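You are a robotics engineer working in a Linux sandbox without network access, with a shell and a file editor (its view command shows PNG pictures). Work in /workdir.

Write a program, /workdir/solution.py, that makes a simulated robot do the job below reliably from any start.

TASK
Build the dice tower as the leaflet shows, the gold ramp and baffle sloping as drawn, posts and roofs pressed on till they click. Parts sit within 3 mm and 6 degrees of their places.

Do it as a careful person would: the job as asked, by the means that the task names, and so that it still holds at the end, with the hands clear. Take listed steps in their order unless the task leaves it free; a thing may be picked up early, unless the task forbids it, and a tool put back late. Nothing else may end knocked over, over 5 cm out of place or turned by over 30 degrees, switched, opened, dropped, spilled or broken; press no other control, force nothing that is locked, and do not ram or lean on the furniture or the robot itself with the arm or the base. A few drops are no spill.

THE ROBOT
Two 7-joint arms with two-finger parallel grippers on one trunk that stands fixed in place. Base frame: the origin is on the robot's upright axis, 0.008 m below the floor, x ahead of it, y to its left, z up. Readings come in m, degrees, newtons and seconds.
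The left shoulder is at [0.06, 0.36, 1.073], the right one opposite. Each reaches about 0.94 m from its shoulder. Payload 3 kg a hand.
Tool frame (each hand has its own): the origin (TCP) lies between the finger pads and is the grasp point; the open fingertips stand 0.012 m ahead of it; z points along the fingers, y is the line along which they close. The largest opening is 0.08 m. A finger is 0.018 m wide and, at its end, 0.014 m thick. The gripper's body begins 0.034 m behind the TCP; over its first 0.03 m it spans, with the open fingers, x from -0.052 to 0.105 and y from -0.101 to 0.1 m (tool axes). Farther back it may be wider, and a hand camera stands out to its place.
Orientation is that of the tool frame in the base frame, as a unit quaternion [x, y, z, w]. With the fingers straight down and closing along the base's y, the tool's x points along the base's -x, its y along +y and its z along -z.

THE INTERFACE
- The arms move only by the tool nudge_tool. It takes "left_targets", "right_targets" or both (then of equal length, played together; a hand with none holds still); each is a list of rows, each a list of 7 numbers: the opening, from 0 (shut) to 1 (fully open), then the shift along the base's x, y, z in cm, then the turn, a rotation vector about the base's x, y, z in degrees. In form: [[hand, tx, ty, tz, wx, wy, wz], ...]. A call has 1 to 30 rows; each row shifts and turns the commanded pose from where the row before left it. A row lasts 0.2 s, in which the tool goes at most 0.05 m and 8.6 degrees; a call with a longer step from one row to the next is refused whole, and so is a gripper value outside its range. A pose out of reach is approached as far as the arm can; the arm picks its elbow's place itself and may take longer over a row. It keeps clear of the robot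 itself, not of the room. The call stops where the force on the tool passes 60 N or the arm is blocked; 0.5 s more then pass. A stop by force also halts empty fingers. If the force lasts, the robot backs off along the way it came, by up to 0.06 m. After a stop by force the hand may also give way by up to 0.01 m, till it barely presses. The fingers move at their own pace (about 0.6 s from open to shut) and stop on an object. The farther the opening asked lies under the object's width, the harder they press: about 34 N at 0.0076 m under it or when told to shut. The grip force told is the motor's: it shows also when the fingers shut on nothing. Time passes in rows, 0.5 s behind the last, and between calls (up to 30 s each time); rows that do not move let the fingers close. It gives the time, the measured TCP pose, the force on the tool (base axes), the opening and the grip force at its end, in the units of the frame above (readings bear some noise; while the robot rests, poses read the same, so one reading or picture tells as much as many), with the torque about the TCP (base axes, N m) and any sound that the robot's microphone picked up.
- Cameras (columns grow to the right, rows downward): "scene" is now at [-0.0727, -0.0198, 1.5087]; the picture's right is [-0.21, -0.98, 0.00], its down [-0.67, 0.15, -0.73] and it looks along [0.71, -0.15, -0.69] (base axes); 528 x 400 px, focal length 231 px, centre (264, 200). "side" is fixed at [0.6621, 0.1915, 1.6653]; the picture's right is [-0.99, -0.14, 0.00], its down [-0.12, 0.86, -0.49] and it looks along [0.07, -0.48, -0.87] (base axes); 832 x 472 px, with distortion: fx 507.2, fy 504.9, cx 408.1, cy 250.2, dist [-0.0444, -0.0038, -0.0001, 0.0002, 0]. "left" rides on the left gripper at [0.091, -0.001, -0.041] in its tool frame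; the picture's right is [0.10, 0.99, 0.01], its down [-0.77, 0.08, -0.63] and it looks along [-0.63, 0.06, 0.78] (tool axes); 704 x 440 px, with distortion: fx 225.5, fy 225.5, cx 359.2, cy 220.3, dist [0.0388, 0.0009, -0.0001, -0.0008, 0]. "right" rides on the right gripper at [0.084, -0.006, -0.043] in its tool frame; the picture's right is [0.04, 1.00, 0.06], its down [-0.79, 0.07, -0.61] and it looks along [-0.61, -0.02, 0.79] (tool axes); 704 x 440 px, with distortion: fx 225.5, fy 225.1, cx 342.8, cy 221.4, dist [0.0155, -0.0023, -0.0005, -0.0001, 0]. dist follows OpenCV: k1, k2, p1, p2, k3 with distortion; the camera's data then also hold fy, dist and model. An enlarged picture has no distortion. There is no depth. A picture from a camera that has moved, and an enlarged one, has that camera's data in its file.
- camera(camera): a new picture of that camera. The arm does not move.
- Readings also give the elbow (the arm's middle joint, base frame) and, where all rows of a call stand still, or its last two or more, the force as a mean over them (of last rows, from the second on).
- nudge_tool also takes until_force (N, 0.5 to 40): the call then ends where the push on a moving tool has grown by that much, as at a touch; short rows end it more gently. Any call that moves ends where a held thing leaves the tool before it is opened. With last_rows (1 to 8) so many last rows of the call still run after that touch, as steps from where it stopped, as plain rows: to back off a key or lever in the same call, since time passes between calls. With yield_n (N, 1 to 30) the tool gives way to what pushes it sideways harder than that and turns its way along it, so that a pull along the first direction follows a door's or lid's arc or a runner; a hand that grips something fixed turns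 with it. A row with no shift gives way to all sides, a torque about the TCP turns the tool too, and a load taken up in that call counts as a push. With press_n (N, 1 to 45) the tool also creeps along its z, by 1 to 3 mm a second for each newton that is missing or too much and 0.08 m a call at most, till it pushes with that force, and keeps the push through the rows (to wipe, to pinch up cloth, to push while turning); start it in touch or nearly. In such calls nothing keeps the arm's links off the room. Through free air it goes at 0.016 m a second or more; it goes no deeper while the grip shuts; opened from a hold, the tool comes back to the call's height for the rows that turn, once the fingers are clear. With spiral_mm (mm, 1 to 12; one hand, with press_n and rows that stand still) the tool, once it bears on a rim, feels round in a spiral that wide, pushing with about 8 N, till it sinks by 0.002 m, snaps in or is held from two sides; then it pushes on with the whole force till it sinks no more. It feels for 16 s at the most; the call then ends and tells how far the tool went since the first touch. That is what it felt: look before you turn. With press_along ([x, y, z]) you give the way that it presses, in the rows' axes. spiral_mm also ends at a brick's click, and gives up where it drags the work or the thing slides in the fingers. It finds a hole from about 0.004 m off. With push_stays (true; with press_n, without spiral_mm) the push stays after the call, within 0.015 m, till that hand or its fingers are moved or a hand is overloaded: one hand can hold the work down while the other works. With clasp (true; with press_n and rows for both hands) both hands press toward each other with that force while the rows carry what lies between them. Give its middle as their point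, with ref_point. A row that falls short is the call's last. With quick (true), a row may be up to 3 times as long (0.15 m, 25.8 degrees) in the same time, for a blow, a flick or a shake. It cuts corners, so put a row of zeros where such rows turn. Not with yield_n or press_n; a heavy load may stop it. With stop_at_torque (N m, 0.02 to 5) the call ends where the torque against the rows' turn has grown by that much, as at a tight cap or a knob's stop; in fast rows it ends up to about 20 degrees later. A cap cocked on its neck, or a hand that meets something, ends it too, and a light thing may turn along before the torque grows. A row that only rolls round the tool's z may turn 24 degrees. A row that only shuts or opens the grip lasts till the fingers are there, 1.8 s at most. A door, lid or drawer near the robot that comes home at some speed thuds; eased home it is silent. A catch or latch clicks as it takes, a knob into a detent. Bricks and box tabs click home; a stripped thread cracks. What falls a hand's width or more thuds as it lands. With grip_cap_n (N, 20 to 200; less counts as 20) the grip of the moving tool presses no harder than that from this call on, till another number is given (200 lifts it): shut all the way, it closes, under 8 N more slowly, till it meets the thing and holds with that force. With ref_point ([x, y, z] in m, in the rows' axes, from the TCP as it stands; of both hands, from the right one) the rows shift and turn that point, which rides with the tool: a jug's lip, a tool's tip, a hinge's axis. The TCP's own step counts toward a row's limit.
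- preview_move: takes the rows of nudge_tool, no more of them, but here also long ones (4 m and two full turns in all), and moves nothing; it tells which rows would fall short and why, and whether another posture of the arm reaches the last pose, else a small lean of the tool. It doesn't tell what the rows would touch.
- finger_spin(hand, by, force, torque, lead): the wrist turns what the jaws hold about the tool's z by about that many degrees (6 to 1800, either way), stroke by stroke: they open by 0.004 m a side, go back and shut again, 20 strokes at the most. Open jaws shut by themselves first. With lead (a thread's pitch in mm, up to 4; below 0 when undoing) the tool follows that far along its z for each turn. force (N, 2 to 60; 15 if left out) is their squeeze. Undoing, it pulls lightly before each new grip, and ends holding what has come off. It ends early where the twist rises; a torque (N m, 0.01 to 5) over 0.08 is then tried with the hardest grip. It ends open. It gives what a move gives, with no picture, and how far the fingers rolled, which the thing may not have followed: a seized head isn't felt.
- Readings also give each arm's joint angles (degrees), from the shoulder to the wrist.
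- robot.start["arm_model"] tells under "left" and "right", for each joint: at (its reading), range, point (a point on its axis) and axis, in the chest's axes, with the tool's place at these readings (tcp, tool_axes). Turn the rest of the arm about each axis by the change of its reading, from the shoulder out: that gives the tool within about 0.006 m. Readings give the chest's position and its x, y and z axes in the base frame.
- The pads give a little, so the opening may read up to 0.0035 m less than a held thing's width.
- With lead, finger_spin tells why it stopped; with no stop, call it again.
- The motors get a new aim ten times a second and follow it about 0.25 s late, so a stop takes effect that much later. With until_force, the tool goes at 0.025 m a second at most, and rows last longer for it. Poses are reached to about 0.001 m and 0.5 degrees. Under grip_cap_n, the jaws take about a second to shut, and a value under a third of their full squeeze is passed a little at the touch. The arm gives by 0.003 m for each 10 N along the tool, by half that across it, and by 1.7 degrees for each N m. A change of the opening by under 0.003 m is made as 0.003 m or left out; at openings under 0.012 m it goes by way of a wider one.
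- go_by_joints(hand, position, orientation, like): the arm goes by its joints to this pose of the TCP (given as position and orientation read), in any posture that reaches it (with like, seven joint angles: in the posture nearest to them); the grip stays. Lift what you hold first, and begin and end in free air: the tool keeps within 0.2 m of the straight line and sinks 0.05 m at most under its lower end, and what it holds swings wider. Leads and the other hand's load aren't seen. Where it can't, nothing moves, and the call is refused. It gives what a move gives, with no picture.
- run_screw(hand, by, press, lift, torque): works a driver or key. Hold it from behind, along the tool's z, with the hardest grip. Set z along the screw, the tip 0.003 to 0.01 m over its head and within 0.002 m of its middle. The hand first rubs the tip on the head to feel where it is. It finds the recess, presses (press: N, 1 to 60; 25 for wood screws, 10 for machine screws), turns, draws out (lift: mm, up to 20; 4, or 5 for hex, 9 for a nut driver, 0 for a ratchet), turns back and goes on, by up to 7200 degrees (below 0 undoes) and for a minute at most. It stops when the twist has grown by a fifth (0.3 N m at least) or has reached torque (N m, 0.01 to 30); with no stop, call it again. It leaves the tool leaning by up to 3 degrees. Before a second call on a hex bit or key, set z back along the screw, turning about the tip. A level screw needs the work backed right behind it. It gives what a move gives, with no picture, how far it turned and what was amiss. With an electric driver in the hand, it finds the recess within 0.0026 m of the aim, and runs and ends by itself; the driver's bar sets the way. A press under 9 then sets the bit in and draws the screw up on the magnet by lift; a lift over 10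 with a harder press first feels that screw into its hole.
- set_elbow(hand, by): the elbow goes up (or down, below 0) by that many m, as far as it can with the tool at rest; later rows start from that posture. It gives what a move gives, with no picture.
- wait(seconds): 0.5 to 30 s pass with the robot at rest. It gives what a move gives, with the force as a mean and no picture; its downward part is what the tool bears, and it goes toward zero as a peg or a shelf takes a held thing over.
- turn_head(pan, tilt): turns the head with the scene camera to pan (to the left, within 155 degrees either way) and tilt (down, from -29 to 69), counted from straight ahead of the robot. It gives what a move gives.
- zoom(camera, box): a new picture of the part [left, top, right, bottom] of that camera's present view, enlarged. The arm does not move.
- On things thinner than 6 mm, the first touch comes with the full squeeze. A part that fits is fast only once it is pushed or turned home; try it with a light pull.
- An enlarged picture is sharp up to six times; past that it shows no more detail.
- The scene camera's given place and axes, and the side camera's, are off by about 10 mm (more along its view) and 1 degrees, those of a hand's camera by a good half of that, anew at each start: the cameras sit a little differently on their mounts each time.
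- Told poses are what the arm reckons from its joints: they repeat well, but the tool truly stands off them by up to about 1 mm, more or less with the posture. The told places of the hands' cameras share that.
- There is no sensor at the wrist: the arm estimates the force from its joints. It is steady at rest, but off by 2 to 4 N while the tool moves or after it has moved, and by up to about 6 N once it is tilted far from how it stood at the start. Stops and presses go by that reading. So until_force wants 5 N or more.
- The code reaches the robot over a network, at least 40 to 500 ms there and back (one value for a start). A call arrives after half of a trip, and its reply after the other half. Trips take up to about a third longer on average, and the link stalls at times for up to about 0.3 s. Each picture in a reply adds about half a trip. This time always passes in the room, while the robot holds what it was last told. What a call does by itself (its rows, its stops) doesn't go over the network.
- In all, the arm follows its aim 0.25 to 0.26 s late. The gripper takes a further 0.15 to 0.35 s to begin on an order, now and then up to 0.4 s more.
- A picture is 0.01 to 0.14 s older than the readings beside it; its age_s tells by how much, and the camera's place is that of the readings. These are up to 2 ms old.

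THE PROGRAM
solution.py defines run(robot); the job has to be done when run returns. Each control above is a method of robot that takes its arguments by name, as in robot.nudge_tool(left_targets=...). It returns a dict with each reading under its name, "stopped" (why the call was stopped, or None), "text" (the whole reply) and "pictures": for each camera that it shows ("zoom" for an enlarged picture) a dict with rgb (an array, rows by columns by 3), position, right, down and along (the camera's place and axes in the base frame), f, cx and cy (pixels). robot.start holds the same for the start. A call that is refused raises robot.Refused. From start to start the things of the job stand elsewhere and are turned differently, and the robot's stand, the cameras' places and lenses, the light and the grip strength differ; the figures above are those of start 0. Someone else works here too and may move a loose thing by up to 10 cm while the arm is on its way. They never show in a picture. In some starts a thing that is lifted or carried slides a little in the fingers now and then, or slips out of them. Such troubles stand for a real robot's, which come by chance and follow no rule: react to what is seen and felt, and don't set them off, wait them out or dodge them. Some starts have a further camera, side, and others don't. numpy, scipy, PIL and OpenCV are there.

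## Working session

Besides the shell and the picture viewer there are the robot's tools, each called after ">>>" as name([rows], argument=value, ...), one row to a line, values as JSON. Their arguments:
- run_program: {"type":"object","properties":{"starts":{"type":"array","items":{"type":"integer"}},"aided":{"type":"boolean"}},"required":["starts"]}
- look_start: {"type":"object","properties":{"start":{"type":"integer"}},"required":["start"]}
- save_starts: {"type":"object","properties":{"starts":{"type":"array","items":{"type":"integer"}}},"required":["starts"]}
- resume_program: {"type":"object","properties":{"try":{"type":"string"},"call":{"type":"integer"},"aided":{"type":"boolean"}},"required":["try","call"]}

Start 0 reads:
clock: 0.0
left_position: [0.608, 0.0016, 1.0052]
left_orientation: [-0.001, 1.0, 0.0, 0.0]
left_contact_force: [0.0, 0.0, 0.0]
left_torque: [0.0, 0.0, 0.0]
left_width: 0.0801
left_grasp_force: 0.0
left_joint angles: [27.7, 22.0, 6.3, 98.6, -2.7, 59.6, 34.9]
left_elbow: [0.2278, 0.262, 1.3349]
right_position: [0.3929, -0.3459, 1.0862]
right_orientation: [0.0, 1.0, 0.0, 0.001]
right_contact_force: [0.0, 0.0, 0.0]
right_torque: [0.0, 0.0, 0.0]
right_width: 0.0801
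right_grasp_force: 0.1
right_joint angles: [2.4, -40.2, 0.0, 153.3, 0.0, 66.8, 2.5]
right_elbow: [-0.0811, -0.366, 1.3681]
chest position: [0.0, 0.0003, 1.0731]
chest axes: [[1.0, 0.0004, 0.0], [-0.0004, 1.0, 0.0], [0.0, 0.0, 1.0]]
head pan, tilt: [-12.2, 43.5]
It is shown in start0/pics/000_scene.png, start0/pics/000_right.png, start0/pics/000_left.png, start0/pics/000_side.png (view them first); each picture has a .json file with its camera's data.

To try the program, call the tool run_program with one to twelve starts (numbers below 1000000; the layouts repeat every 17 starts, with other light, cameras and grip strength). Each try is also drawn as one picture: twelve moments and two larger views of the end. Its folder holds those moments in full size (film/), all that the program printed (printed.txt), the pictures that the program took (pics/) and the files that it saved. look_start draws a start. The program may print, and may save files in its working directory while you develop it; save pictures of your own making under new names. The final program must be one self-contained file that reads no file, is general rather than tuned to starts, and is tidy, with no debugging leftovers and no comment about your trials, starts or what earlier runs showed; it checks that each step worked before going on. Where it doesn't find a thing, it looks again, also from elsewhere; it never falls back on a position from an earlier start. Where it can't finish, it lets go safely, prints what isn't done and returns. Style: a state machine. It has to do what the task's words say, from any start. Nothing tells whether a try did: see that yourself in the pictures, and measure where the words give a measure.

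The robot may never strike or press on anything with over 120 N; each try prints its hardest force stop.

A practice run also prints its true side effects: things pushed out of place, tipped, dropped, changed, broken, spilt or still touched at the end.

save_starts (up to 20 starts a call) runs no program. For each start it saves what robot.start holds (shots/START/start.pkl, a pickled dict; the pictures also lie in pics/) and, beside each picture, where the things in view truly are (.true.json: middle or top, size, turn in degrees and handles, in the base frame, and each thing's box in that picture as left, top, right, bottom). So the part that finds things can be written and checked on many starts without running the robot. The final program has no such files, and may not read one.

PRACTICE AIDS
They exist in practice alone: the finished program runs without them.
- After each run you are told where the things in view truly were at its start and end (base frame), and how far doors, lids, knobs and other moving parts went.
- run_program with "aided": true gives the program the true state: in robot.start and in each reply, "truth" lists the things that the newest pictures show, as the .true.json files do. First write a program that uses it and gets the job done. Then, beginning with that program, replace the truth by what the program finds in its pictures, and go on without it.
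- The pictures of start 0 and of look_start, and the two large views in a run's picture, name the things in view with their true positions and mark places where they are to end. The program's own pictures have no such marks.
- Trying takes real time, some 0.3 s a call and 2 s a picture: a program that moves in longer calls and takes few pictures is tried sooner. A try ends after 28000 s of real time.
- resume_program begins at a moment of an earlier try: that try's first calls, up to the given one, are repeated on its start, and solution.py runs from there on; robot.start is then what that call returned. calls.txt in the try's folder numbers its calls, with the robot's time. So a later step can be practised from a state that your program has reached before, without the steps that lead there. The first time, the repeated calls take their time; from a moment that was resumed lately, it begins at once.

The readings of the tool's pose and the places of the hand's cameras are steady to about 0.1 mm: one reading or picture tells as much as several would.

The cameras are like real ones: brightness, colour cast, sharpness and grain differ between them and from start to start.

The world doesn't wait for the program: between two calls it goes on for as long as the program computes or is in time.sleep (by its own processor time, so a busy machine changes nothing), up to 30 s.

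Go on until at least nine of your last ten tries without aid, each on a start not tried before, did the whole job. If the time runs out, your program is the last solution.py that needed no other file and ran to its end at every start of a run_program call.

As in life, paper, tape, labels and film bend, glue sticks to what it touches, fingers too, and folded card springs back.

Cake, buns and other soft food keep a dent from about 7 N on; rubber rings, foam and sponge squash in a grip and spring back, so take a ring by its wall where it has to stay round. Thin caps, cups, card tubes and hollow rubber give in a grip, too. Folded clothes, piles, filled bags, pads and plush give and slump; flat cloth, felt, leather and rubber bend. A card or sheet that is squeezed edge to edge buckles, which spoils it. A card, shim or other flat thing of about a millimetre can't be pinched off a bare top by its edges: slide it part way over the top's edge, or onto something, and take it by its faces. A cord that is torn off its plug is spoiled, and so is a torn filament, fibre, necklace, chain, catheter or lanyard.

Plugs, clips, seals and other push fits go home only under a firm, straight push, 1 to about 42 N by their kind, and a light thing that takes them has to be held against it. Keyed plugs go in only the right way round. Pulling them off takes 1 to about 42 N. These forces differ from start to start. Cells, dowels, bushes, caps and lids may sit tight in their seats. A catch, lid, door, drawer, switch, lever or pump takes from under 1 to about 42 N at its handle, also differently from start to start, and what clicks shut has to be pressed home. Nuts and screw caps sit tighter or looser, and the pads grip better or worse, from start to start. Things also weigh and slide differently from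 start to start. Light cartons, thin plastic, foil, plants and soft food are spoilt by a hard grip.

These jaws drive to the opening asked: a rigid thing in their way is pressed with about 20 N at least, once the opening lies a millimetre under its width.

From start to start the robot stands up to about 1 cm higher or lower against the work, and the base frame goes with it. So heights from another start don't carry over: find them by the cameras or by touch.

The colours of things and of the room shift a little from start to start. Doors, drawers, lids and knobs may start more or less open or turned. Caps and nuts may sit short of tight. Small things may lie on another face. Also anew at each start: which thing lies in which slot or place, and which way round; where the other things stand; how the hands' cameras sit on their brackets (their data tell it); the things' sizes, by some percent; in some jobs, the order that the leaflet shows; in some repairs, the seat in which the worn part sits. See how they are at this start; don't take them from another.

```bash
cd /workdir && ls -laR . | head -50 && for f in start0/pics/*.json; do echo $f; cat $f; echo; done; nproc; free -g; python3 -V
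```

```text
.:
total 16
drwxr-xr-x  4 agent agent 4096 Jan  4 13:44 .
drwxr-xr-x 22 root  root  4096 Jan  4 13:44 ..
drwxr-xr-x  2 agent agent 4096 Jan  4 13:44 pics
drwxr-xr-x  3 agent agent 4096 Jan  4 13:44 start0

./pics:
total 8
drwxr-xr-x 2 agent agent 4096 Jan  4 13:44 .
drwxr-xr-x 4 agent agent 4096 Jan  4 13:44 ..

./start0:
total 12
drwxr-xr-x 3 agent agent 4096 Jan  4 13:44 .
drwxr-xr-x 4 agent agent 4096 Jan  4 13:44 ..
drwxr-xr-x 2 agent agent 4096 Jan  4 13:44 pics

./start0/pics:
total 1624
drwxr-xr-x 2 agent agent   4096 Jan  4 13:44 .
drwxr-xr-x 3 agent agent   4096 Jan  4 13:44 ..
-rw-r--r-- 1 agent agent    277 Jan  1  1970 000_left.json
-rw-r--r-- 1 agent agent 364711 Jan  1  1970 000_left.png
-rw-r--r-- 1 agent agent    281 Jan  1  1970 000_right.json
-rw-r--r-- 1 agent agent 414327 Jan  1  1970 000_right.png
-rw-r--r-- 1 agent agent    201 Jan  1  1970 000_scene.json
-rw-r--r-- 1 agent agent 340642 Jan  1  1970 000_scene.png
-rw-r--r-- 1 agent agent    279 Jan  1  1970 000_side.json
-rw-r--r-- 1 agent agent 507510 Jan  1  1970 000_side.png
start0/pics/000_left.json
{"position": [0.518, 0.0005, 1.0469], "right": [-0.1056, 0.9944, -0.0038], "down": [0.7736, 0.0845, 0.6281], "along": [0.6249, 0.0634, -0.7781], "f": 225.5, "cx": 359.2, "cy": 220.3, "fy": 225.5, "dist": [0.0388, 0.0009, -0.0001, -0.0008, 0], "model": "radial", "age_s": 0.037}
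start0/pics/000_right.json
{"position": [0.3081, -0.3519, 1.1294], "right": [-0.0403, 0.9978, -0.0539], "down": [0.7877, 0.0649, 0.6126], "along": [0.6147, -0.0177, -0.7886], "f": 225.5, "cx": 342.8, "cy": 221.4, "fy": 225.1, "dist": [0.0155, -0.0023, -0.0005, -0.0001, 0], "model": "radial", "age_s": 0.039}
start0/pics/000_scene.json
{"position": [-0.0727, -0.0198, 1.5087], "right": [-0.2117, -0.9773, 0.0], "down": [-0.6731, 0.1458, -0.7251], "along": [0.7086, -0.1535, -0.6887], "f": 230.9, "cx": 264.0, "cy": 200.0, "age_s": 0.034}
start0/pics/000_side.json
{"position": [0.6621, 0.1915, 1.6653], "right": [-0.9904, -0.1385, 0.0], "down": [-0.1208, 0.8644, -0.4881], "along": [0.0676, -0.4834, -0.8728], "f": 507.2, "cx": 408.1, "cy": 250.2, "fy": 504.9, "dist": [-0.0444, -0.0038, -0.0001, 0.0002, 0], "model": "radial", "age_s": 0.026}
2
               total        used        free      shared  buff/cache   available
Mem:               3           0           3           0           0           3
Swap:              0           0           0
Python 3.13.15
```

View /workdir/start0/pics/000_scene.png

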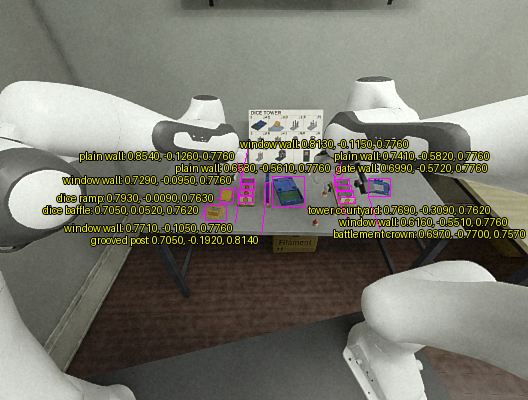

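View /workdir/start0/pics/000_right.png

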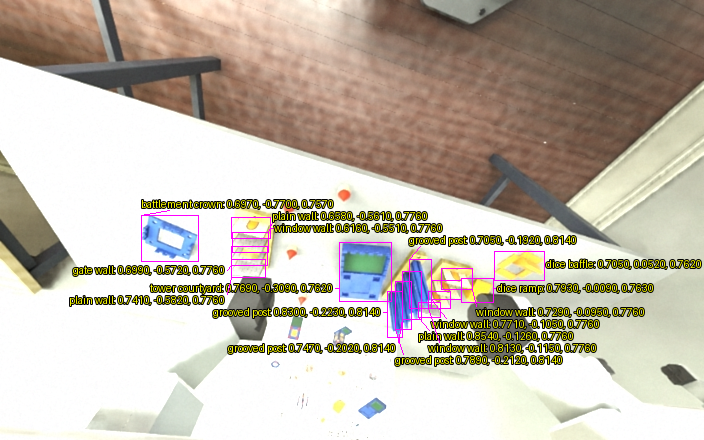

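View /workdir/start0/pics/000_left.png

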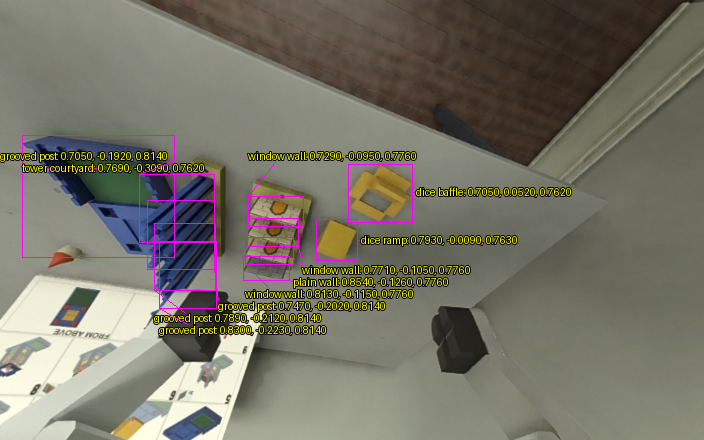

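View /workdir/start0/pics/000_side.png

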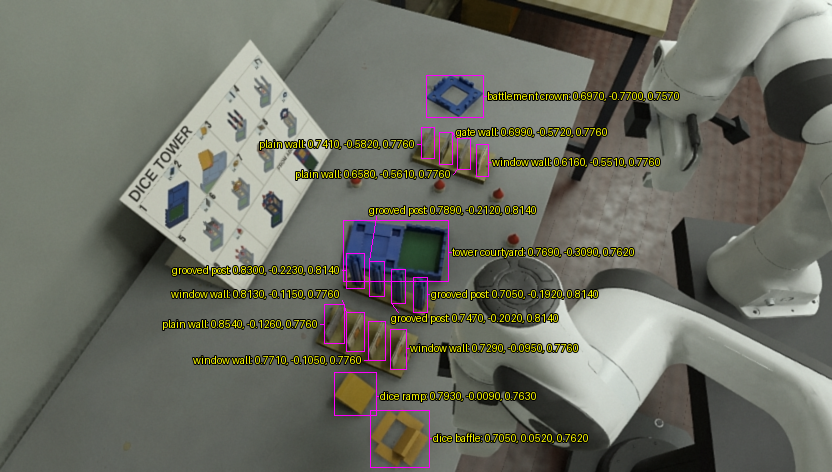

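>>> save_starts(starts=[0,1,2,3,4,5,6,7,8,9,10,11,12,13,14,15,16])

```text
shots/0: start.pkl, pics/000_scene.true.json, pics/000_right.true.json, pics/000_left.true.json, pics/000_side.true.json
shots/1: start.pkl, pics/000_scene.true.json, pics/000_right.true.json, pics/000_left.true.json, pics/000_side.true.json
shots/2: start.pkl, pics/000_scene.true.json, pics/000_right.true.json, pics/000_left.true.json, pics/000_side.true.json
shots/3: start.pkl, pics/000_scene.true.json, pics/000_right.true.json, pics/000_left.true.json, pics/000_side.true.json
shots/4: start.pkl, pics/000_scene.true.json, pics/000_right.true.json, pics/000_left.true.json, pics/000_side.true.json
shots/5: start.pkl, pics/000_scene.true.json, pics/000_right.true.json, pics/000_left.true.json, pics/000_side.true.json
shots/6: start.pkl, pics/000_scene.true.json, pics/000_right.true.json, pics/000_left.true.json, pics/000_side.true.json
shots/7: start.pkl, pics/000_scene.true.json, pics/000_right.true.json, pics/000_left.true.json, pics/000_side.true.json
shots/8: start.pkl, pics/000_scene.true.json, pics/000_right.true.json, pics/000_left.true.json, pics/000_side.true.json
shots/9: start.pkl, pics/000_scene.true.json, pics/000_right.true.json, pics/000_left.true.json, pics/000_side.true.json
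shots/10: start.pkl, pics/000_scene.true.json, pics/000_right.true.json, pics/000_left.true.json, pics/000_side.true.json
shots/11: start.pkl, pics/000_scene.true.json, pics/000_right.true.json, pics/000_left.true.json, pics/000_side.true.json
shots/12: start.pkl, pics/000_scene.true.json, pics/000_right.true.json, pics/000_left.true.json, pics/000_side.true.json
shots/13: start.pkl, pics/000_scene.true.json, pics/000_right.true.json, pics/000_left.true.json, pics/000_side.true.json
shots/14: start.pkl, pics/000_scene.true.json, pics/000_right.true.json, pics/000_left.true.json, pics/000_side.true.json
shots/15: start.pkl, pics/000_scene.true.json, pics/000_right.true.json, pics/000_left.true.json, pics/000_side.true.json
shots/16: start.pkl, pics/000_scene.true.json, pics/000_right.true.json, pics/000_left.true.json, pics/000_side.true.json
```

```bash
cd /workdir && ls shots/0 shots/0/pics && cat shots/0/pics/000_side.true.json | head -c 7000; python3 -c "
import pickle
s=pickle.load(open('shots/0/start.pkl','rb'))
for k,v in s.items():
    if k=='pictures':
        for c,p in v.items(): print(c,{a:(b.shape if a=='rgb' else b) for a,b in p.items()})
    else: print(k,':',v)
"
```

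```text
shots/0:
pics
start.pkl

shots/0/pics:
000_left.json
000_left.png
000_left.true.json
000_right.json
000_right.png
000_right.true.json
000_scene.json
000_scene.png
000_scene.true.json
000_side.json
000_side.png
000_side.true.json
{"time_s": 0.0, "things": [{"name": "tower courtyard", "centre": [0.769, -0.309, 0.762], "size": [0.109, 0.197, 0.029], "yaw": -90.0, "tilt": 0, "foot_top_z": [0.748, 0.777], "box": [343, 220, 448, 281]}, {"name": "dice ramp", "centre": [0.793, -0.009, 0.763], "size": [0.049, 0.053, 0.031], "yaw": -112.0, "tilt": 0, "foot_top_z": [0.747, 0.779], "box": [334, 372, 376, 415]}, {"name": "gate wall", "centre": [0.699, -0.572, 0.776], "size": [0.065, 0.004, 0.049], "yaw": 76.0, "tilt": 0, "foot_top_z": [0.751, 0.8], "box": [439, 132, 452, 164]}, {"name": "window wall", "centre": [0.616, -0.551, 0.776], "size": [0.065, 0.004, 0.049], "yaw": -104.0, "tilt": 0, "foot_top_z": [0.751, 0.8], "box": [476, 144, 488, 176]}, {"name": "plain wall", "centre": [0.658, -0.561, 0.776], "size": [0.065, 0.004, 0.049], "yaw": -104.0, "tilt": 0, "foot_top_z": [0.751, 0.8], "box": [457, 138, 470, 169]}, {"name": "window wall", "centre": [0.729, -0.095, 0.776], "size": [0.065, 0.004, 0.049], "yaw": -104.0, "tilt": 0, "foot_top_z": [0.751, 0.8], "box": [390, 329, 406, 369]}, {"name": "plain wall", "centre": [0.741, -0.582, 0.776], "size": [0.065, 0.004, 0.049], "yaw": -104.0, "tilt": 0, "foot_top_z": [0.751, 0.8], "box": [421, 127, 434, 158]}, {"name": "window wall", "centre": [0.771, -0.105, 0.776], "size": [0.065, 0.004, 0.049], "yaw": 76.0, "tilt": 0, "foot_top_z": [0.751, 0.8], "box": [368, 321, 385, 360]}, {"name": "plain wall", "centre": [0.854, -0.126, 0.776], "size": [0.065, 0.004, 0.049], "yaw": -104.0, "tilt": 0, "foot_top_z": [0.751, 0.8], "box": [324, 304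, 344, 343]}, {"name": "window wall", "centre": [0.813, -0.115, 0.776], "size": [0.065, 0.004, 0.049], "yaw": -104.0, "tilt": 0, "foot_top_z": [0.751, 0.8], "box": [346, 312, 364, 351]}, {"name": "dice baffle", "centre": [0.705, 0.052, 0.762], "size": [0.084, 0.084, 0.029], "yaw": -115.0, "tilt": 0, "foot_top_z": [0.747, 0.777], "box": [370, 410, 429, 467]}, {"name": "battlement crown", "centre": [0.697, -0.77, 0.757], "size": [0.102, 0.102, 0.019], "yaw": -121.0, "tilt": 0, "foot_top_z": [0.747, 0.766], "box": [426, 75, 483, 117]}, {"name": "grooved post", "centre": [0.705, -0.192, 0.814], "size": [0.018, 0.018, 0.126], "yaw": -104.0, "tilt": 0, "foot_top_z": [0.751, 0.877], "box": [413, 277, 427, 312]}, {"name": "grooved post", "centre": [0.747, -0.202, 0.814], "size": [0.018, 0.018, 0.126], "yaw": -104.0, "tilt": 0, "foot_top_z": [0.751, 0.877], "box": [391, 269, 405, 303]}, {"name": "grooved post", "centre": [0.789, -0.212, 0.814], "size": [0.018, 0.018, 0.126], "yaw": -104.0, "tilt": 0, "foot_top_z": [0.751, 0.877], "box": [369, 261, 384, 296]}, {"name": "grooved post", "centre": [0.83, -0.223, 0.814], "size": [0.018, 0.018, 0.126], "yaw": -104.0, "tilt": 0, "foot_top_z": [0.751, 0.877], "box": [346, 253, 364, 288]}]}stopped : None
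text : clock: 0.0
left_position: [0.608, 0.0016, 1.0052]
left_orientation: [-0.001, 1.0, 0.0, 0.0]
left_contact_force: [0.0, 0.0, 0.0]
left_torque: [0.0, 0.0, 0.0]
left_width: 0.0801
left_grasp_force: 0.0
left_joint angles: [27.7, 22.0, 6.3, 98.6, -2.7, 59.6, 34.9]
left_elbow: [0.2278, 0.262, 1.3349]
right_position: [0.3929, -0.3459, 1.0862]
right_orientation: [0.0, 1.0, 0.0, 0.001]
right_contact_force: [0.0, 0.0, 0.0]
right_torque: [0.0, 0.0, 0.0]
right_width: 0.0801
right_grasp_force: 0.1
right_joint angles: [2.4, -40.2, 0.0, 153.3, 0.0, 66.8, 2.5]
right_elbow: [-0.0811, -0.366, 1.3681]
chest position: [0.0, 0.0003, 1.0731]
chest axes: [[1.0, 0.0004, 0.0], [-0.0004, 1.0, 0.0], [0.0, 0.0, 1.0]]
head pan, tilt: [-12.2, 43.5]
clock : 0.0
left_position : [0.608, 0.0016, 1.0052]
left_orientation : [-0.001, 1.0, 0.0, 0.0]
left_contact_force : [0.0, 0.0, 0.0]
left_torque : [0.0, 0.0, 0.0]
left_width : 0.0801
left_grasp_force : 0.0
left_joint angles : [27.7, 22.0, 6.3, 98.6, -2.7, 59.6, 34.9]
left_elbow : [0.2278, 0.262, 1.3349]
right_position : [0.3929, -0.3459, 1.0862]
right_orientation : [0.0, 1.0, 0.0, 0.001]
right_contact_force : [0.0, 0.0, 0.0]
right_torque : [0.0, 0.0, 0.0]
right_width : 0.0801
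right_grasp_force : 0.1
right_joint angles : [2.4, -40.2, 0.0, 153.3, 0.0, 66.8, 2.5]
right_elbow : [-0.0811, -0.366, 1.3681]
chest position : [0.0, 0.0003, 1.0731]
chest axes : [[1.0, 0.0004, 0.0], [-0.0004, 1.0, 0.0], [0.0, 0.0, 1.0]]
head pan, tilt : [-12.2, 43.5]
scene {'position': array([-0.0727, -0.0198,  1.5087]), 'right': array([-0.2117, -0.9773,  0.    ]), 'down': array([-0.6731,  0.1458, -0.7251]), 'along': array([ 0.7086, -0.1535, -0.6887]), 'f': 230.9, 'cx': 264.0, 'cy': 200.0, 'age_s': 0.034, 'rgb': (400, 528, 3)}
right {'position': array([ 0.3081, -0.3519,  1.1294]), 'right': array([-0.0403,  0.9978, -0.0539]), 'down': array([0.7877, 0.0649, 0.6126]), 'along': array([ 0.6147, -0.0177, -0.7886]), 'f': 225.5, 'cx': 342.8, 'cy': 221.4, 'fy': 225.1, 'dist': array([ 0.0155, -0.0023, -0.0005, -0.0001,  0.    ]), 'model': 'radial', 'age_s': 0.039, 'rgb': (440, 704, 3)}
left {'position': array([5.1800e-01, 5.0000e-04, 1.0469e+00]), 'right': array([-0.1056,  0.9944, -0.0038]), 'down': array([0.7736, 0.0845, 0.6281]), 'along': array([ 0.6249,  0.0634, -0.7781]), 'f': 225.5, 'cx': 359.2, 'cy': 220.3, 'fy': 225.5, 'dist': array([ 0.0388,  0.0009, -0.0001, -0.0008,  0.    ]), 'model': 'radial', 'age_s': 0.037, 'rgb': (440, 704, 3)}
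side {'position': array([0.6621, 0.1915, 1.6653]), 'right': array([-0.9904, -0.1385,  0.    ]), 'down': array([-0.1208,  0.8644, -0.4881]), 'along': array([ 0.0676, -0.4834, -0.8728]), 'f': 507.2, 'cx': 408.1, 'cy': 250.2, 'fy': 504.9, 'dist': array([-0.0444, -0.0038, -0.0001,  0.0002,  0.    ]), 'model': 'radial', 'age_s': 0.026, 'rgb': (472, 832, 3)}
arm_model : {'left': {'at': [27.71, 21.95, 6.25, 98.58, -2.72, 59.62, 34.93], 'range': [[-164.0, 164.0], [-99.0, 99.0], [-164.0, 164.0], [6.0, 174.0], [-164.0, 164.0], [-33.0, 179.0], [-209.0, 119.0]], 'point': [[0.06, 0.36, 0.0], [0.06, 0.36, 0.0], [0.1646, 0.3051, 0.2931], [0.2277, 0.2617, 0.2624], [0.5359, 0.0516, 0.1393], [0.5359, 0.0516, 0.1393], [0.6081, 0.0013, 0.0323]], 'axis': [[0.0, 0.0, -1.0], [0.4651, 0.8853, 0.0], [-0.3309, 0.1738, -0.9275], [0.5517, 0.833, -0.0407], [-0.7077, 0.4934, 0.5058], [0.572, 0.8203, 0.0001], [-0.0001, -0.0001, 1.0]], 'slides': [False, False, False, False, False, False, False], 'tcp': [0.6081, 0.0013, -0.0677], 'tool_axes': [[-1.0, -0.0006, -0.0001], [-0.0006, 1.0, 0.0001], [0.0001, 0.0001, -1.0]]}, 'right': {'at': [2.41, -40.21, 0.01, 153.29, -0.05, 66.83, 2.46], 'range': [[-164.0, 164.0], [-99.0, 99.0], [-164.0, 164.0], [6.0, 174.0], [-164.0, 164.0], [-33.0, 179.0], [-209.0, 119.0]], 'point': [[0.06, -0.36, 0.0], [0.06, -0.36, 0.0], [-0.1438, -0.3686, 0.2413], [-0.0809, -0.3659, 0.2946], [0.3044, -0.3497, 0.22], [0.3044, -0.3497, 0.22], [0.3925, -0.346, 0.1131]], 'axis': [[0.0, 0.0, 1.0], [-0.042, 0.9991, 0.0], [-0.6451, -0.0271, 0.7637], [-0.0422, 0.9991, -0.0002], [0.9192, 0.0387, -0.3919], [-0.0425, 0.9991, -0.0009], [0.0017, -0.0008, -1.0]], 'slides': [False, False, False, False, False, False, False], 'tcp': [0.3926, -0.3461, 0.0131], 'tool_axes': [[-1.0, 0.0005, -0.0017], [0.0005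, 1.0, -0.0008], [0.0017, -0.0008, -1.0]]}}
```

```bash
pip list 2>/dev/null; which gcc g++ cc clang
```

```text
which: no gcc in (/usr/local/sbin:/usr/local/bin:/usr/sbin:/usr/bin:/sbin:/bin)
which: no g++ in (/usr/local/sbin:/usr/local/bin:/usr/sbin:/usr/bin:/sbin:/bin)
which: no cc in (/usr/local/sbin:/usr/local/bin:/usr/sbin:/usr/bin:/sbin:/bin)
which: no clang in (/usr/local/sbin:/usr/local/bin:/usr/sbin:/usr/bin:/sbin:/bin)
```

```bash
cd /workdir && python3 -c "
import numpy, scipy, cv2, PIL; print(numpy.__version__, scipy.__version__, cv2.__version__, PIL.__version__)
import importlib
for m in ['matplotlib','sklearn','numba','torch']:
    try: importlib.import_module(m); print(m,'ok')
    except Exception as e: print(m,'no')
"
cat > summ.py <<'E'
import json,pickle,glob,sys
for s in range(17):
    st=pickle.load(open(f'shots/{s}/start.pkl','rb'))
    th={}
    for f in glob.glob(f'shots/{s}/pics/*.true.json'):
        for t in json.load(open(f))['things']:
            th[(t['name'],tuple(t.get('centre',t.get('top'))))]=t
    print('== start',s,list(st['pictures']),st['left_position'],st['right_position'],st['chest position'],st['head pan, tilt'])
    for k,t in sorted(th.items()):
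        print('  ',t['name'].ljust(18),t['centre'],t['size'],t['yaw'],t['tilt'],t['foot_top_z'], {a:b for a,b in t.items() if a not in('name','centre','size','yaw','tilt','foot_top_z','box')} or '')
E
python3 summ.py | head -100
```

```text
2.3.5 1.16.1 4.12.0 12.3.0
matplotlib no
sklearn no
numba no
torch no
== start 0 ['scene', 'right', 'left', 'side'] [0.608, 0.0016, 1.0052] [0.3929, -0.3459, 1.0862] [0.0, 0.0003, 1.0731] [-12.2, 43.5]
   battlement crown   [0.697, -0.77, 0.757] [0.102, 0.102, 0.019] -121.0 0 [0.747, 0.766] 
   dice baffle        [0.705, 0.052, 0.762] [0.084, 0.084, 0.029] -115.0 0 [0.747, 0.777] 
   dice ramp          [0.793, -0.009, 0.763] [0.049, 0.053, 0.031] -112.0 0 [0.747, 0.779] 
   gate wall          [0.699, -0.572, 0.776] [0.065, 0.004, 0.049] 76.0 0 [0.751, 0.8] 
   grooved post       [0.705, -0.192, 0.814] [0.018, 0.018, 0.126] -104.0 0 [0.751, 0.877] 
   grooved post       [0.747, -0.202, 0.814] [0.018, 0.018, 0.126] -104.0 0 [0.751, 0.877] 
   grooved post       [0.789, -0.212, 0.814] [0.018, 0.018, 0.126] -104.0 0 [0.751, 0.877] 
   grooved post       [0.83, -0.223, 0.814] [0.018, 0.018, 0.126] -104.0 0 [0.751, 0.877] 
   plain wall         [0.658, -0.561, 0.776] [0.065, 0.004, 0.049] -104.0 0 [0.751, 0.8] 
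   plain wall         [0.741, -0.582, 0.776] [0.065, 0.004, 0.049] -104.0 0 [0.751, 0.8] 
   plain wall         [0.854, -0.126, 0.776] [0.065, 0.004, 0.049] -104.0 0 [0.751, 0.8] 
   tower courtyard    [0.769, -0.309, 0.762] [0.109, 0.197, 0.029] -90.0 0 [0.748, 0.777] 
   window wall        [0.616, -0.551, 0.776] [0.065, 0.004, 0.049] -104.0 0 [0.751, 0.8] 
   window wall        [0.729, -0.095, 0.776] [0.065, 0.004, 0.049] -104.0 0 [0.751, 0.8] 
   window wall        [0.771, -0.105, 0.776] [0.065, 0.004, 0.049] 76.0 0 [0.751, 0.8] 
   window wall        [0.813, -0.115, 0.776] [0.065, 0.004, 0.049] -104.0 0 [0.751, 0.8] 
== start 1 ['scene', 'right', 'left', 'side'] [0.6115, 0.1078, 1.0275] [0.4769, -0.2788, 1.0332] [-0.0, -0.0001, 1.0729] [-0.9, 42.8]
   battlement crown   [0.779, -0.455, 0.745] [0.101, 0.101, 0.019] -98.0 0 [0.735, 0.754] 
   dice baffle        [0.662, 0.271, 0.75] [0.084, 0.084, 0.029] -49.0 0 [0.735, 0.765] 
   dice ramp          [0.862, 0.29, 0.751] [0.049, 0.053, 0.031] -48.0 0 [0.735, 0.767] 
   gate wall          [0.778, 0.162, 0.764] [0.065, 0.004, 0.049] 96.0 0 [0.739, 0.788] 
   grooved post       [0.702, 0.055, 0.802] [0.018, 0.018, 0.126] -84.0 0 [0.739, 0.865] 
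   grooved post       [0.745, 0.059, 0.802] [0.018, 0.018, 0.126] -84.0 0 [0.739, 0.865] 
   grooved post       [0.788, 0.063, 0.802] [0.018, 0.018, 0.126] -84.0 0 [0.739, 0.865] 
   grooved post       [0.83, 0.067, 0.802] [0.018, 0.018, 0.126] -84.0 0 [0.739, 0.865] 
   plain wall         [0.692, 0.154, 0.764] [0.065, 0.004, 0.049] 96.0 0 [0.739, 0.788] 
   plain wall         [0.738, -0.314, 0.764] [0.065, 0.004, 0.049] 96.0 0 [0.739, 0.788] 
   plain wall         [0.781, -0.31, 0.764] [0.065, 0.004, 0.049] 96.0 0 [0.739, 0.788] 
   tower courtyard    [0.784, -0.042, 0.75] [0.109, 0.197, 0.029] -90.0 0 [0.735, 0.765] 
   window wall        [0.735, 0.158, 0.764] [0.065, 0.004, 0.049] 96.0 0 [0.739, 0.788] 
   window wall        [0.821, 0.167, 0.764] [0.065, 0.004, 0.049] 96.0 0 [0.739, 0.788] 
   window wall        [0.823, -0.305, 0.764] [0.065, 0.004, 0.049] -84.0 0 [0.739, 0.788] 
   window wall        [0.866, -0.301, 0.764] [0.065, 0.004, 0.049] -84.0 0 [0.739, 0.788] 
== start 2 ['scene', 'right', 'left', 'side'] [0.6025, 0.3152, 0.9867] [0.6532, -0.245, 1.0215] [0.0001, 0.0001, 1.073] [8.0, 42.9]
   battlement crown   [0.865, -0.327, 0.746] [0.099, 0.099, 0.018] -67.0 0 [0.736, 0.755] 
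   dice baffle        [0.604, 0.332, 0.751] [0.082, 0.082, 0.029] -40.0 0 [0.736, 0.765] 
   dice ramp          [0.756, 0.439, 0.752] [0.048, 0.051, 0.03] -83.0 0 [0.736, 0.767] 
   gate wall          [0.818, -0.2, 0.764] [0.063, 0.004, 0.048] -77.0 0 [0.74, 0.788] 
   grooved post       [0.697, 0.152, 0.802] [0.017, 0.017, 0.123] -77.0 0 [0.74, 0.863] 
   grooved post       [0.738, 0.161, 0.802] [0.017, 0.017, 0.123] -77.0 0 [0.74, 0.863] 
   grooved post       [0.778, 0.171, 0.802] [0.017, 0.017, 0.123] -77.0 0 [0.74, 0.863] 
   grooved post       [0.819, 0.18, 0.802] [0.017, 0.017, 0.123] -77.0 0 [0.74, 0.863] 
   plain wall         [0.716, 0.259, 0.764] [0.063, 0.004, 0.048] 103.0 0 [0.74, 0.788] 
   plain wall         [0.757, 0.268, 0.764] [0.063, 0.004, 0.048] -77.0 0 [0.74, 0.788] 
   plain wall         [0.9, -0.182, 0.764] [0.063, 0.004, 0.048] 103.0 0 [0.74, 0.788] 
   tower courtyard    [0.769, 0.025, 0.751] [0.107, 0.192, 0.029] -61.0 0 [0.736, 0.765] 
   window wall        [0.675, 0.25, 0.764] [0.063, 0.004, 0.048] -77.0 0 [0.74, 0.788] 
   window wall        [0.777, -0.209, 0.764] [0.063, 0.004, 0.048] -77.0 0 [0.74, 0.788] 
   window wall        [0.798, 0.277, 0.764] [0.063, 0.004, 0.048] -77.0 0 [0.74, 0.788] 
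   window wall        [0.859, -0.191, 0.764] [0.063, 0.004, 0.048] -77.0 0 [0.74, 0.788] 
== start 3 ['scene', 'right', 'left', 'side'] [0.6548, 0.1466, 1.0119] [0.5885, -0.3766, 1.0254] [0.0002, -0.0, 1.0731] [-2.5, 42.7]
   battlement crown   [0.731, -0.574, 0.743] [0.097, 0.097, 0.018] -107.0 0 [0.735, 0.752] 
   dice baffle        [0.637, 0.152, 0.749] [0.08, 0.08, 0.028] -101.0 0 [0.735, 0.763] 
   dice ramp          [0.783, 0.135, 0.75] [0.047, 0.05, 0.03] -86.0 0 [0.735, 0.764] 
   gate wall          [0.814, 0.046, 0.762] [0.062, 0.004, 0.047] -91.0 0 [0.738, 0.785] 
   grooved post       [0.73, -0.052, 0.798] [0.017, 0.017, 0.12] -91.0 0 [0.738, 0.859] 
   grooved post       [0.771, -0.053, 0.798] [0.017, 0.017, 0.12] -91.0 0 [0.738, 0.859] 
   grooved post       [0.812, -0.054, 0.798] [0.017, 0.017, 0.12] -91.0 0 [0.738, 0.859] 
   grooved post       [0.853, -0.055, 0.798] [0.017, 0.017, 0.12] -91.0 0 [0.738, 0.859] 
   plain wall         [0.721, -0.422, 0.762] [0.062, 0.004, 0.047] -91.0 0 [0.738, 0.785] 
   plain wall         [0.732, 0.048, 0.762] [0.062, 0.004, 0.047] -91.0 0 [0.738, 0.785] 
   plain wall         [0.773, 0.047, 0.762] [0.062, 0.004, 0.047] -91.0 0 [0.738, 0.785] 
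   tower courtyard    [0.828, -0.185, 0.749] [0.104, 0.188, 0.028] -131.0 0 [0.735, 0.763] 
   window wall        [0.762, -0.423, 0.762] [0.062, 0.004, 0.047] -91.0 0 [0.738, 0.785] 
   window wall        [0.803, -0.424, 0.762] [0.062, 0.004, 0.047] -91.0 0 [0.738, 0.785] 
   window wall        [0.844, -0.425, 0.762] [0.062, 0.004, 0.047] -91.0 0 [0.738, 0.785] 
   window wall        [0.855, 0.045, 0.762] [0.062, 0.004, 0.047] -91.0 0 [0.738, 0.785] 
== start 4 ['scene', 'right', 'left', 'side'] [0.4823, 0.0519, 1.0311] [0.5243, -0.4378, 1.0258] [-0.0001, -0.0, 1.0728] [-19.3, 42.5]
   battlement crown   [0.728, -0.748, 0.741] [0.102, 0.102, 0.019] -102.0 0 [0.732, 0.751] 
   dice baffle        [0.738, 0.02, 0.747] [0.084, 0.084, 0.029] -65.0 0 [0.732, 0.761] 
   dice ramp          [0.899, -0.118, 0.748] [0.049, 0.053, 0.031] -77.0 0 [0.732, 0.763] 
   gate wall          [0.83, -0.133, 0.76] [0.065, 0.004, 0.049] 76.0 0 [0.736, 0.785] 
   grooved post       [0.68, -0.198, 0.799] [0.018, 0.018, 0.127] -104.0 0 [0.736, 0.863] 
   grooved post       [0.722, -0.209, 0.799] [0.018, 0.018, 0.127] -104.0 0 [0.736, 0.863] 
   grooved post       [0.764, -0.219, 0.799] [0.018, 0.018, 0.127] -104.0 0 [0.736, 0.863] 
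   grooved post       [0.805, -0.23, 0.799] [0.018, 0.018, 0.127] -104.0 0 [0.736, 0.863] 
   plain wall         [0.631, -0.567, 0.76] [0.065, 0.004, 0.049] -104.0 0 [0.736, 0.785] 
   plain wall         [0.704, -0.101, 0.76] [0.065, 0.004, 0.049] 76.0 0 [0.736, 0.785] 
   plain wall         [0.788, -0.122, 0.76] [0.065, 0.004, 0.049] 76.0 0 [0.736, 0.785] 
   tower courtyard    [0.712, -0.355, 0.747] [0.11, 0.198, 0.029] -97.0 0 [0.732, 0.761] 
   window wall        [0.589, -0.557, 0.76] [0.065, 0.004, 0.049] -104.0 0 [0.736, 0.785] 
   window wall        [0.673, -0.578, 0.76] [0.065, 0.004, 0.049] -104.0 0 [0.736, 0.785] 
   window wall        [0.715, -0.589, 0.76] [0.065, 0.004, 0.049] -104.0 0 [0.736, 0.785] 
   window wall        [0.746, -0.112, 0.76] [0.065, 0.004, 0.049] 76.0 0 [0.736, 0.785] 
== start 5 ['scene', 'right', 'left', 'side'] [0.6767, 0.0403, 1.0674] [0.3901, -0.4228, 1.0394] [-0.0001, 0.0001, 1.0731] [-11.6, 39.7]
   battlement crown   [0.642, -0.658, 0.759] [0.1, 0.1, 0.018] -137.0 0 [0.749, 0.768] 
   dice baffle        [0.782, 0.118, 0.764] [0.083, 0.083, 0.029] -103.0 0 [0.749, 0.778] 
   dice ramp          [0.885, 0.114, 0.765] [0.048, 0.052, 0.031] -77.0 0 [0.749, 0.78] 
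   gate wall          [0.79, -0.5, 0.777] [0.064, 0.004, 0.048] -98.0 0 [0.753, 0.801] 
   grooved post       [0.717, -0.116, 0.815] [0.017, 0.017, 0.124] -98.0 0 [0.753, 0.877] 
   grooved post       [0.758, -0.122, 0.815] [0.017, 0.017, 0.124] -98.0 0 [0.753, 0.877] 
   grooved post       [0.8, -0.128, 0.815] [0.017, 0.017, 0.124] -98.0 0 [0.753, 0.877] 
   grooved post       [0.842, -0.133, 0.815] [0.017, 0.017, 0.124] -98.0 0 [0.753, 0.877] 
   plain wall         [0.665, -0.482, 0.777] [0.064, 0.004, 0.048] 82.0 0 [0.753, 0.801] 
   plain wall         [0.707, -0.488, 0.777] [0.064, 0.004, 0.048] 82.0 0 [0.753, 0.801] 
   plain wall         [0.772, -0.023, 0.777] [0.064, 0.004, 0.048] 82.0 0 [0.753, 0.801] 
   tower courtyard    [0.741, -0.26, 0.764] [0.108, 0.194, 0.029] -90.0 0 [0.749, 0.778] 
   window wall        [0.73, -0.017, 0.777] [0.064, 0.004, 0.048] -98.0 0 [0.753, 0.801] 
   window wall        [0.749, -0.494, 0.777] [0.064, 0.004, 0.048] -98.0 0 [0.753, 0.801] Traceback (most recent call last):
  File "/workdir/summ.py", line 10, in <module>
    print('  ',t['name'].ljust(18),t['centre'],t['size'],t['yaw'],t['tilt'],t['foot_top_z'], {a:b for a,b in t.items() if a not in('name','centre','size','yaw','tilt','foot_top_z','box')} or '')
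    ~~~~~^^^^^^^^^^^^^^^^^^^^^^^^^^^^^^^^^^^^^^^^^^^^^^^^^^^^^^^^^^^^^^^^^^^^^^^^^^^^^^^^^^^^^^^^^^^^^^^^^^^^^^^^^^^^^^^^^^^^^^^^^^^^^^^^^^^^^^^^^^^^^^^^^^^^^^^^^^^^^^^^^^^^^^^^^^^^^^^^^^^^^^^^^
BrokenPipeError: [Errno 32] Broken pipe
```

```bash
cd /workdir && mkdir -p v && python3 -c "
from PIL import Image
W=Image.new('RGB',(832*2,472*3))
for i,s in enumerate([1,2,3,4,5,6]):
    W.paste(Image.open(f'shots/{s}/pics/000_side.png').resize((832,472)),((i%2)*832,(i//2)*472))
W.save('v/a.png')
"
```

```text
(no output)
```

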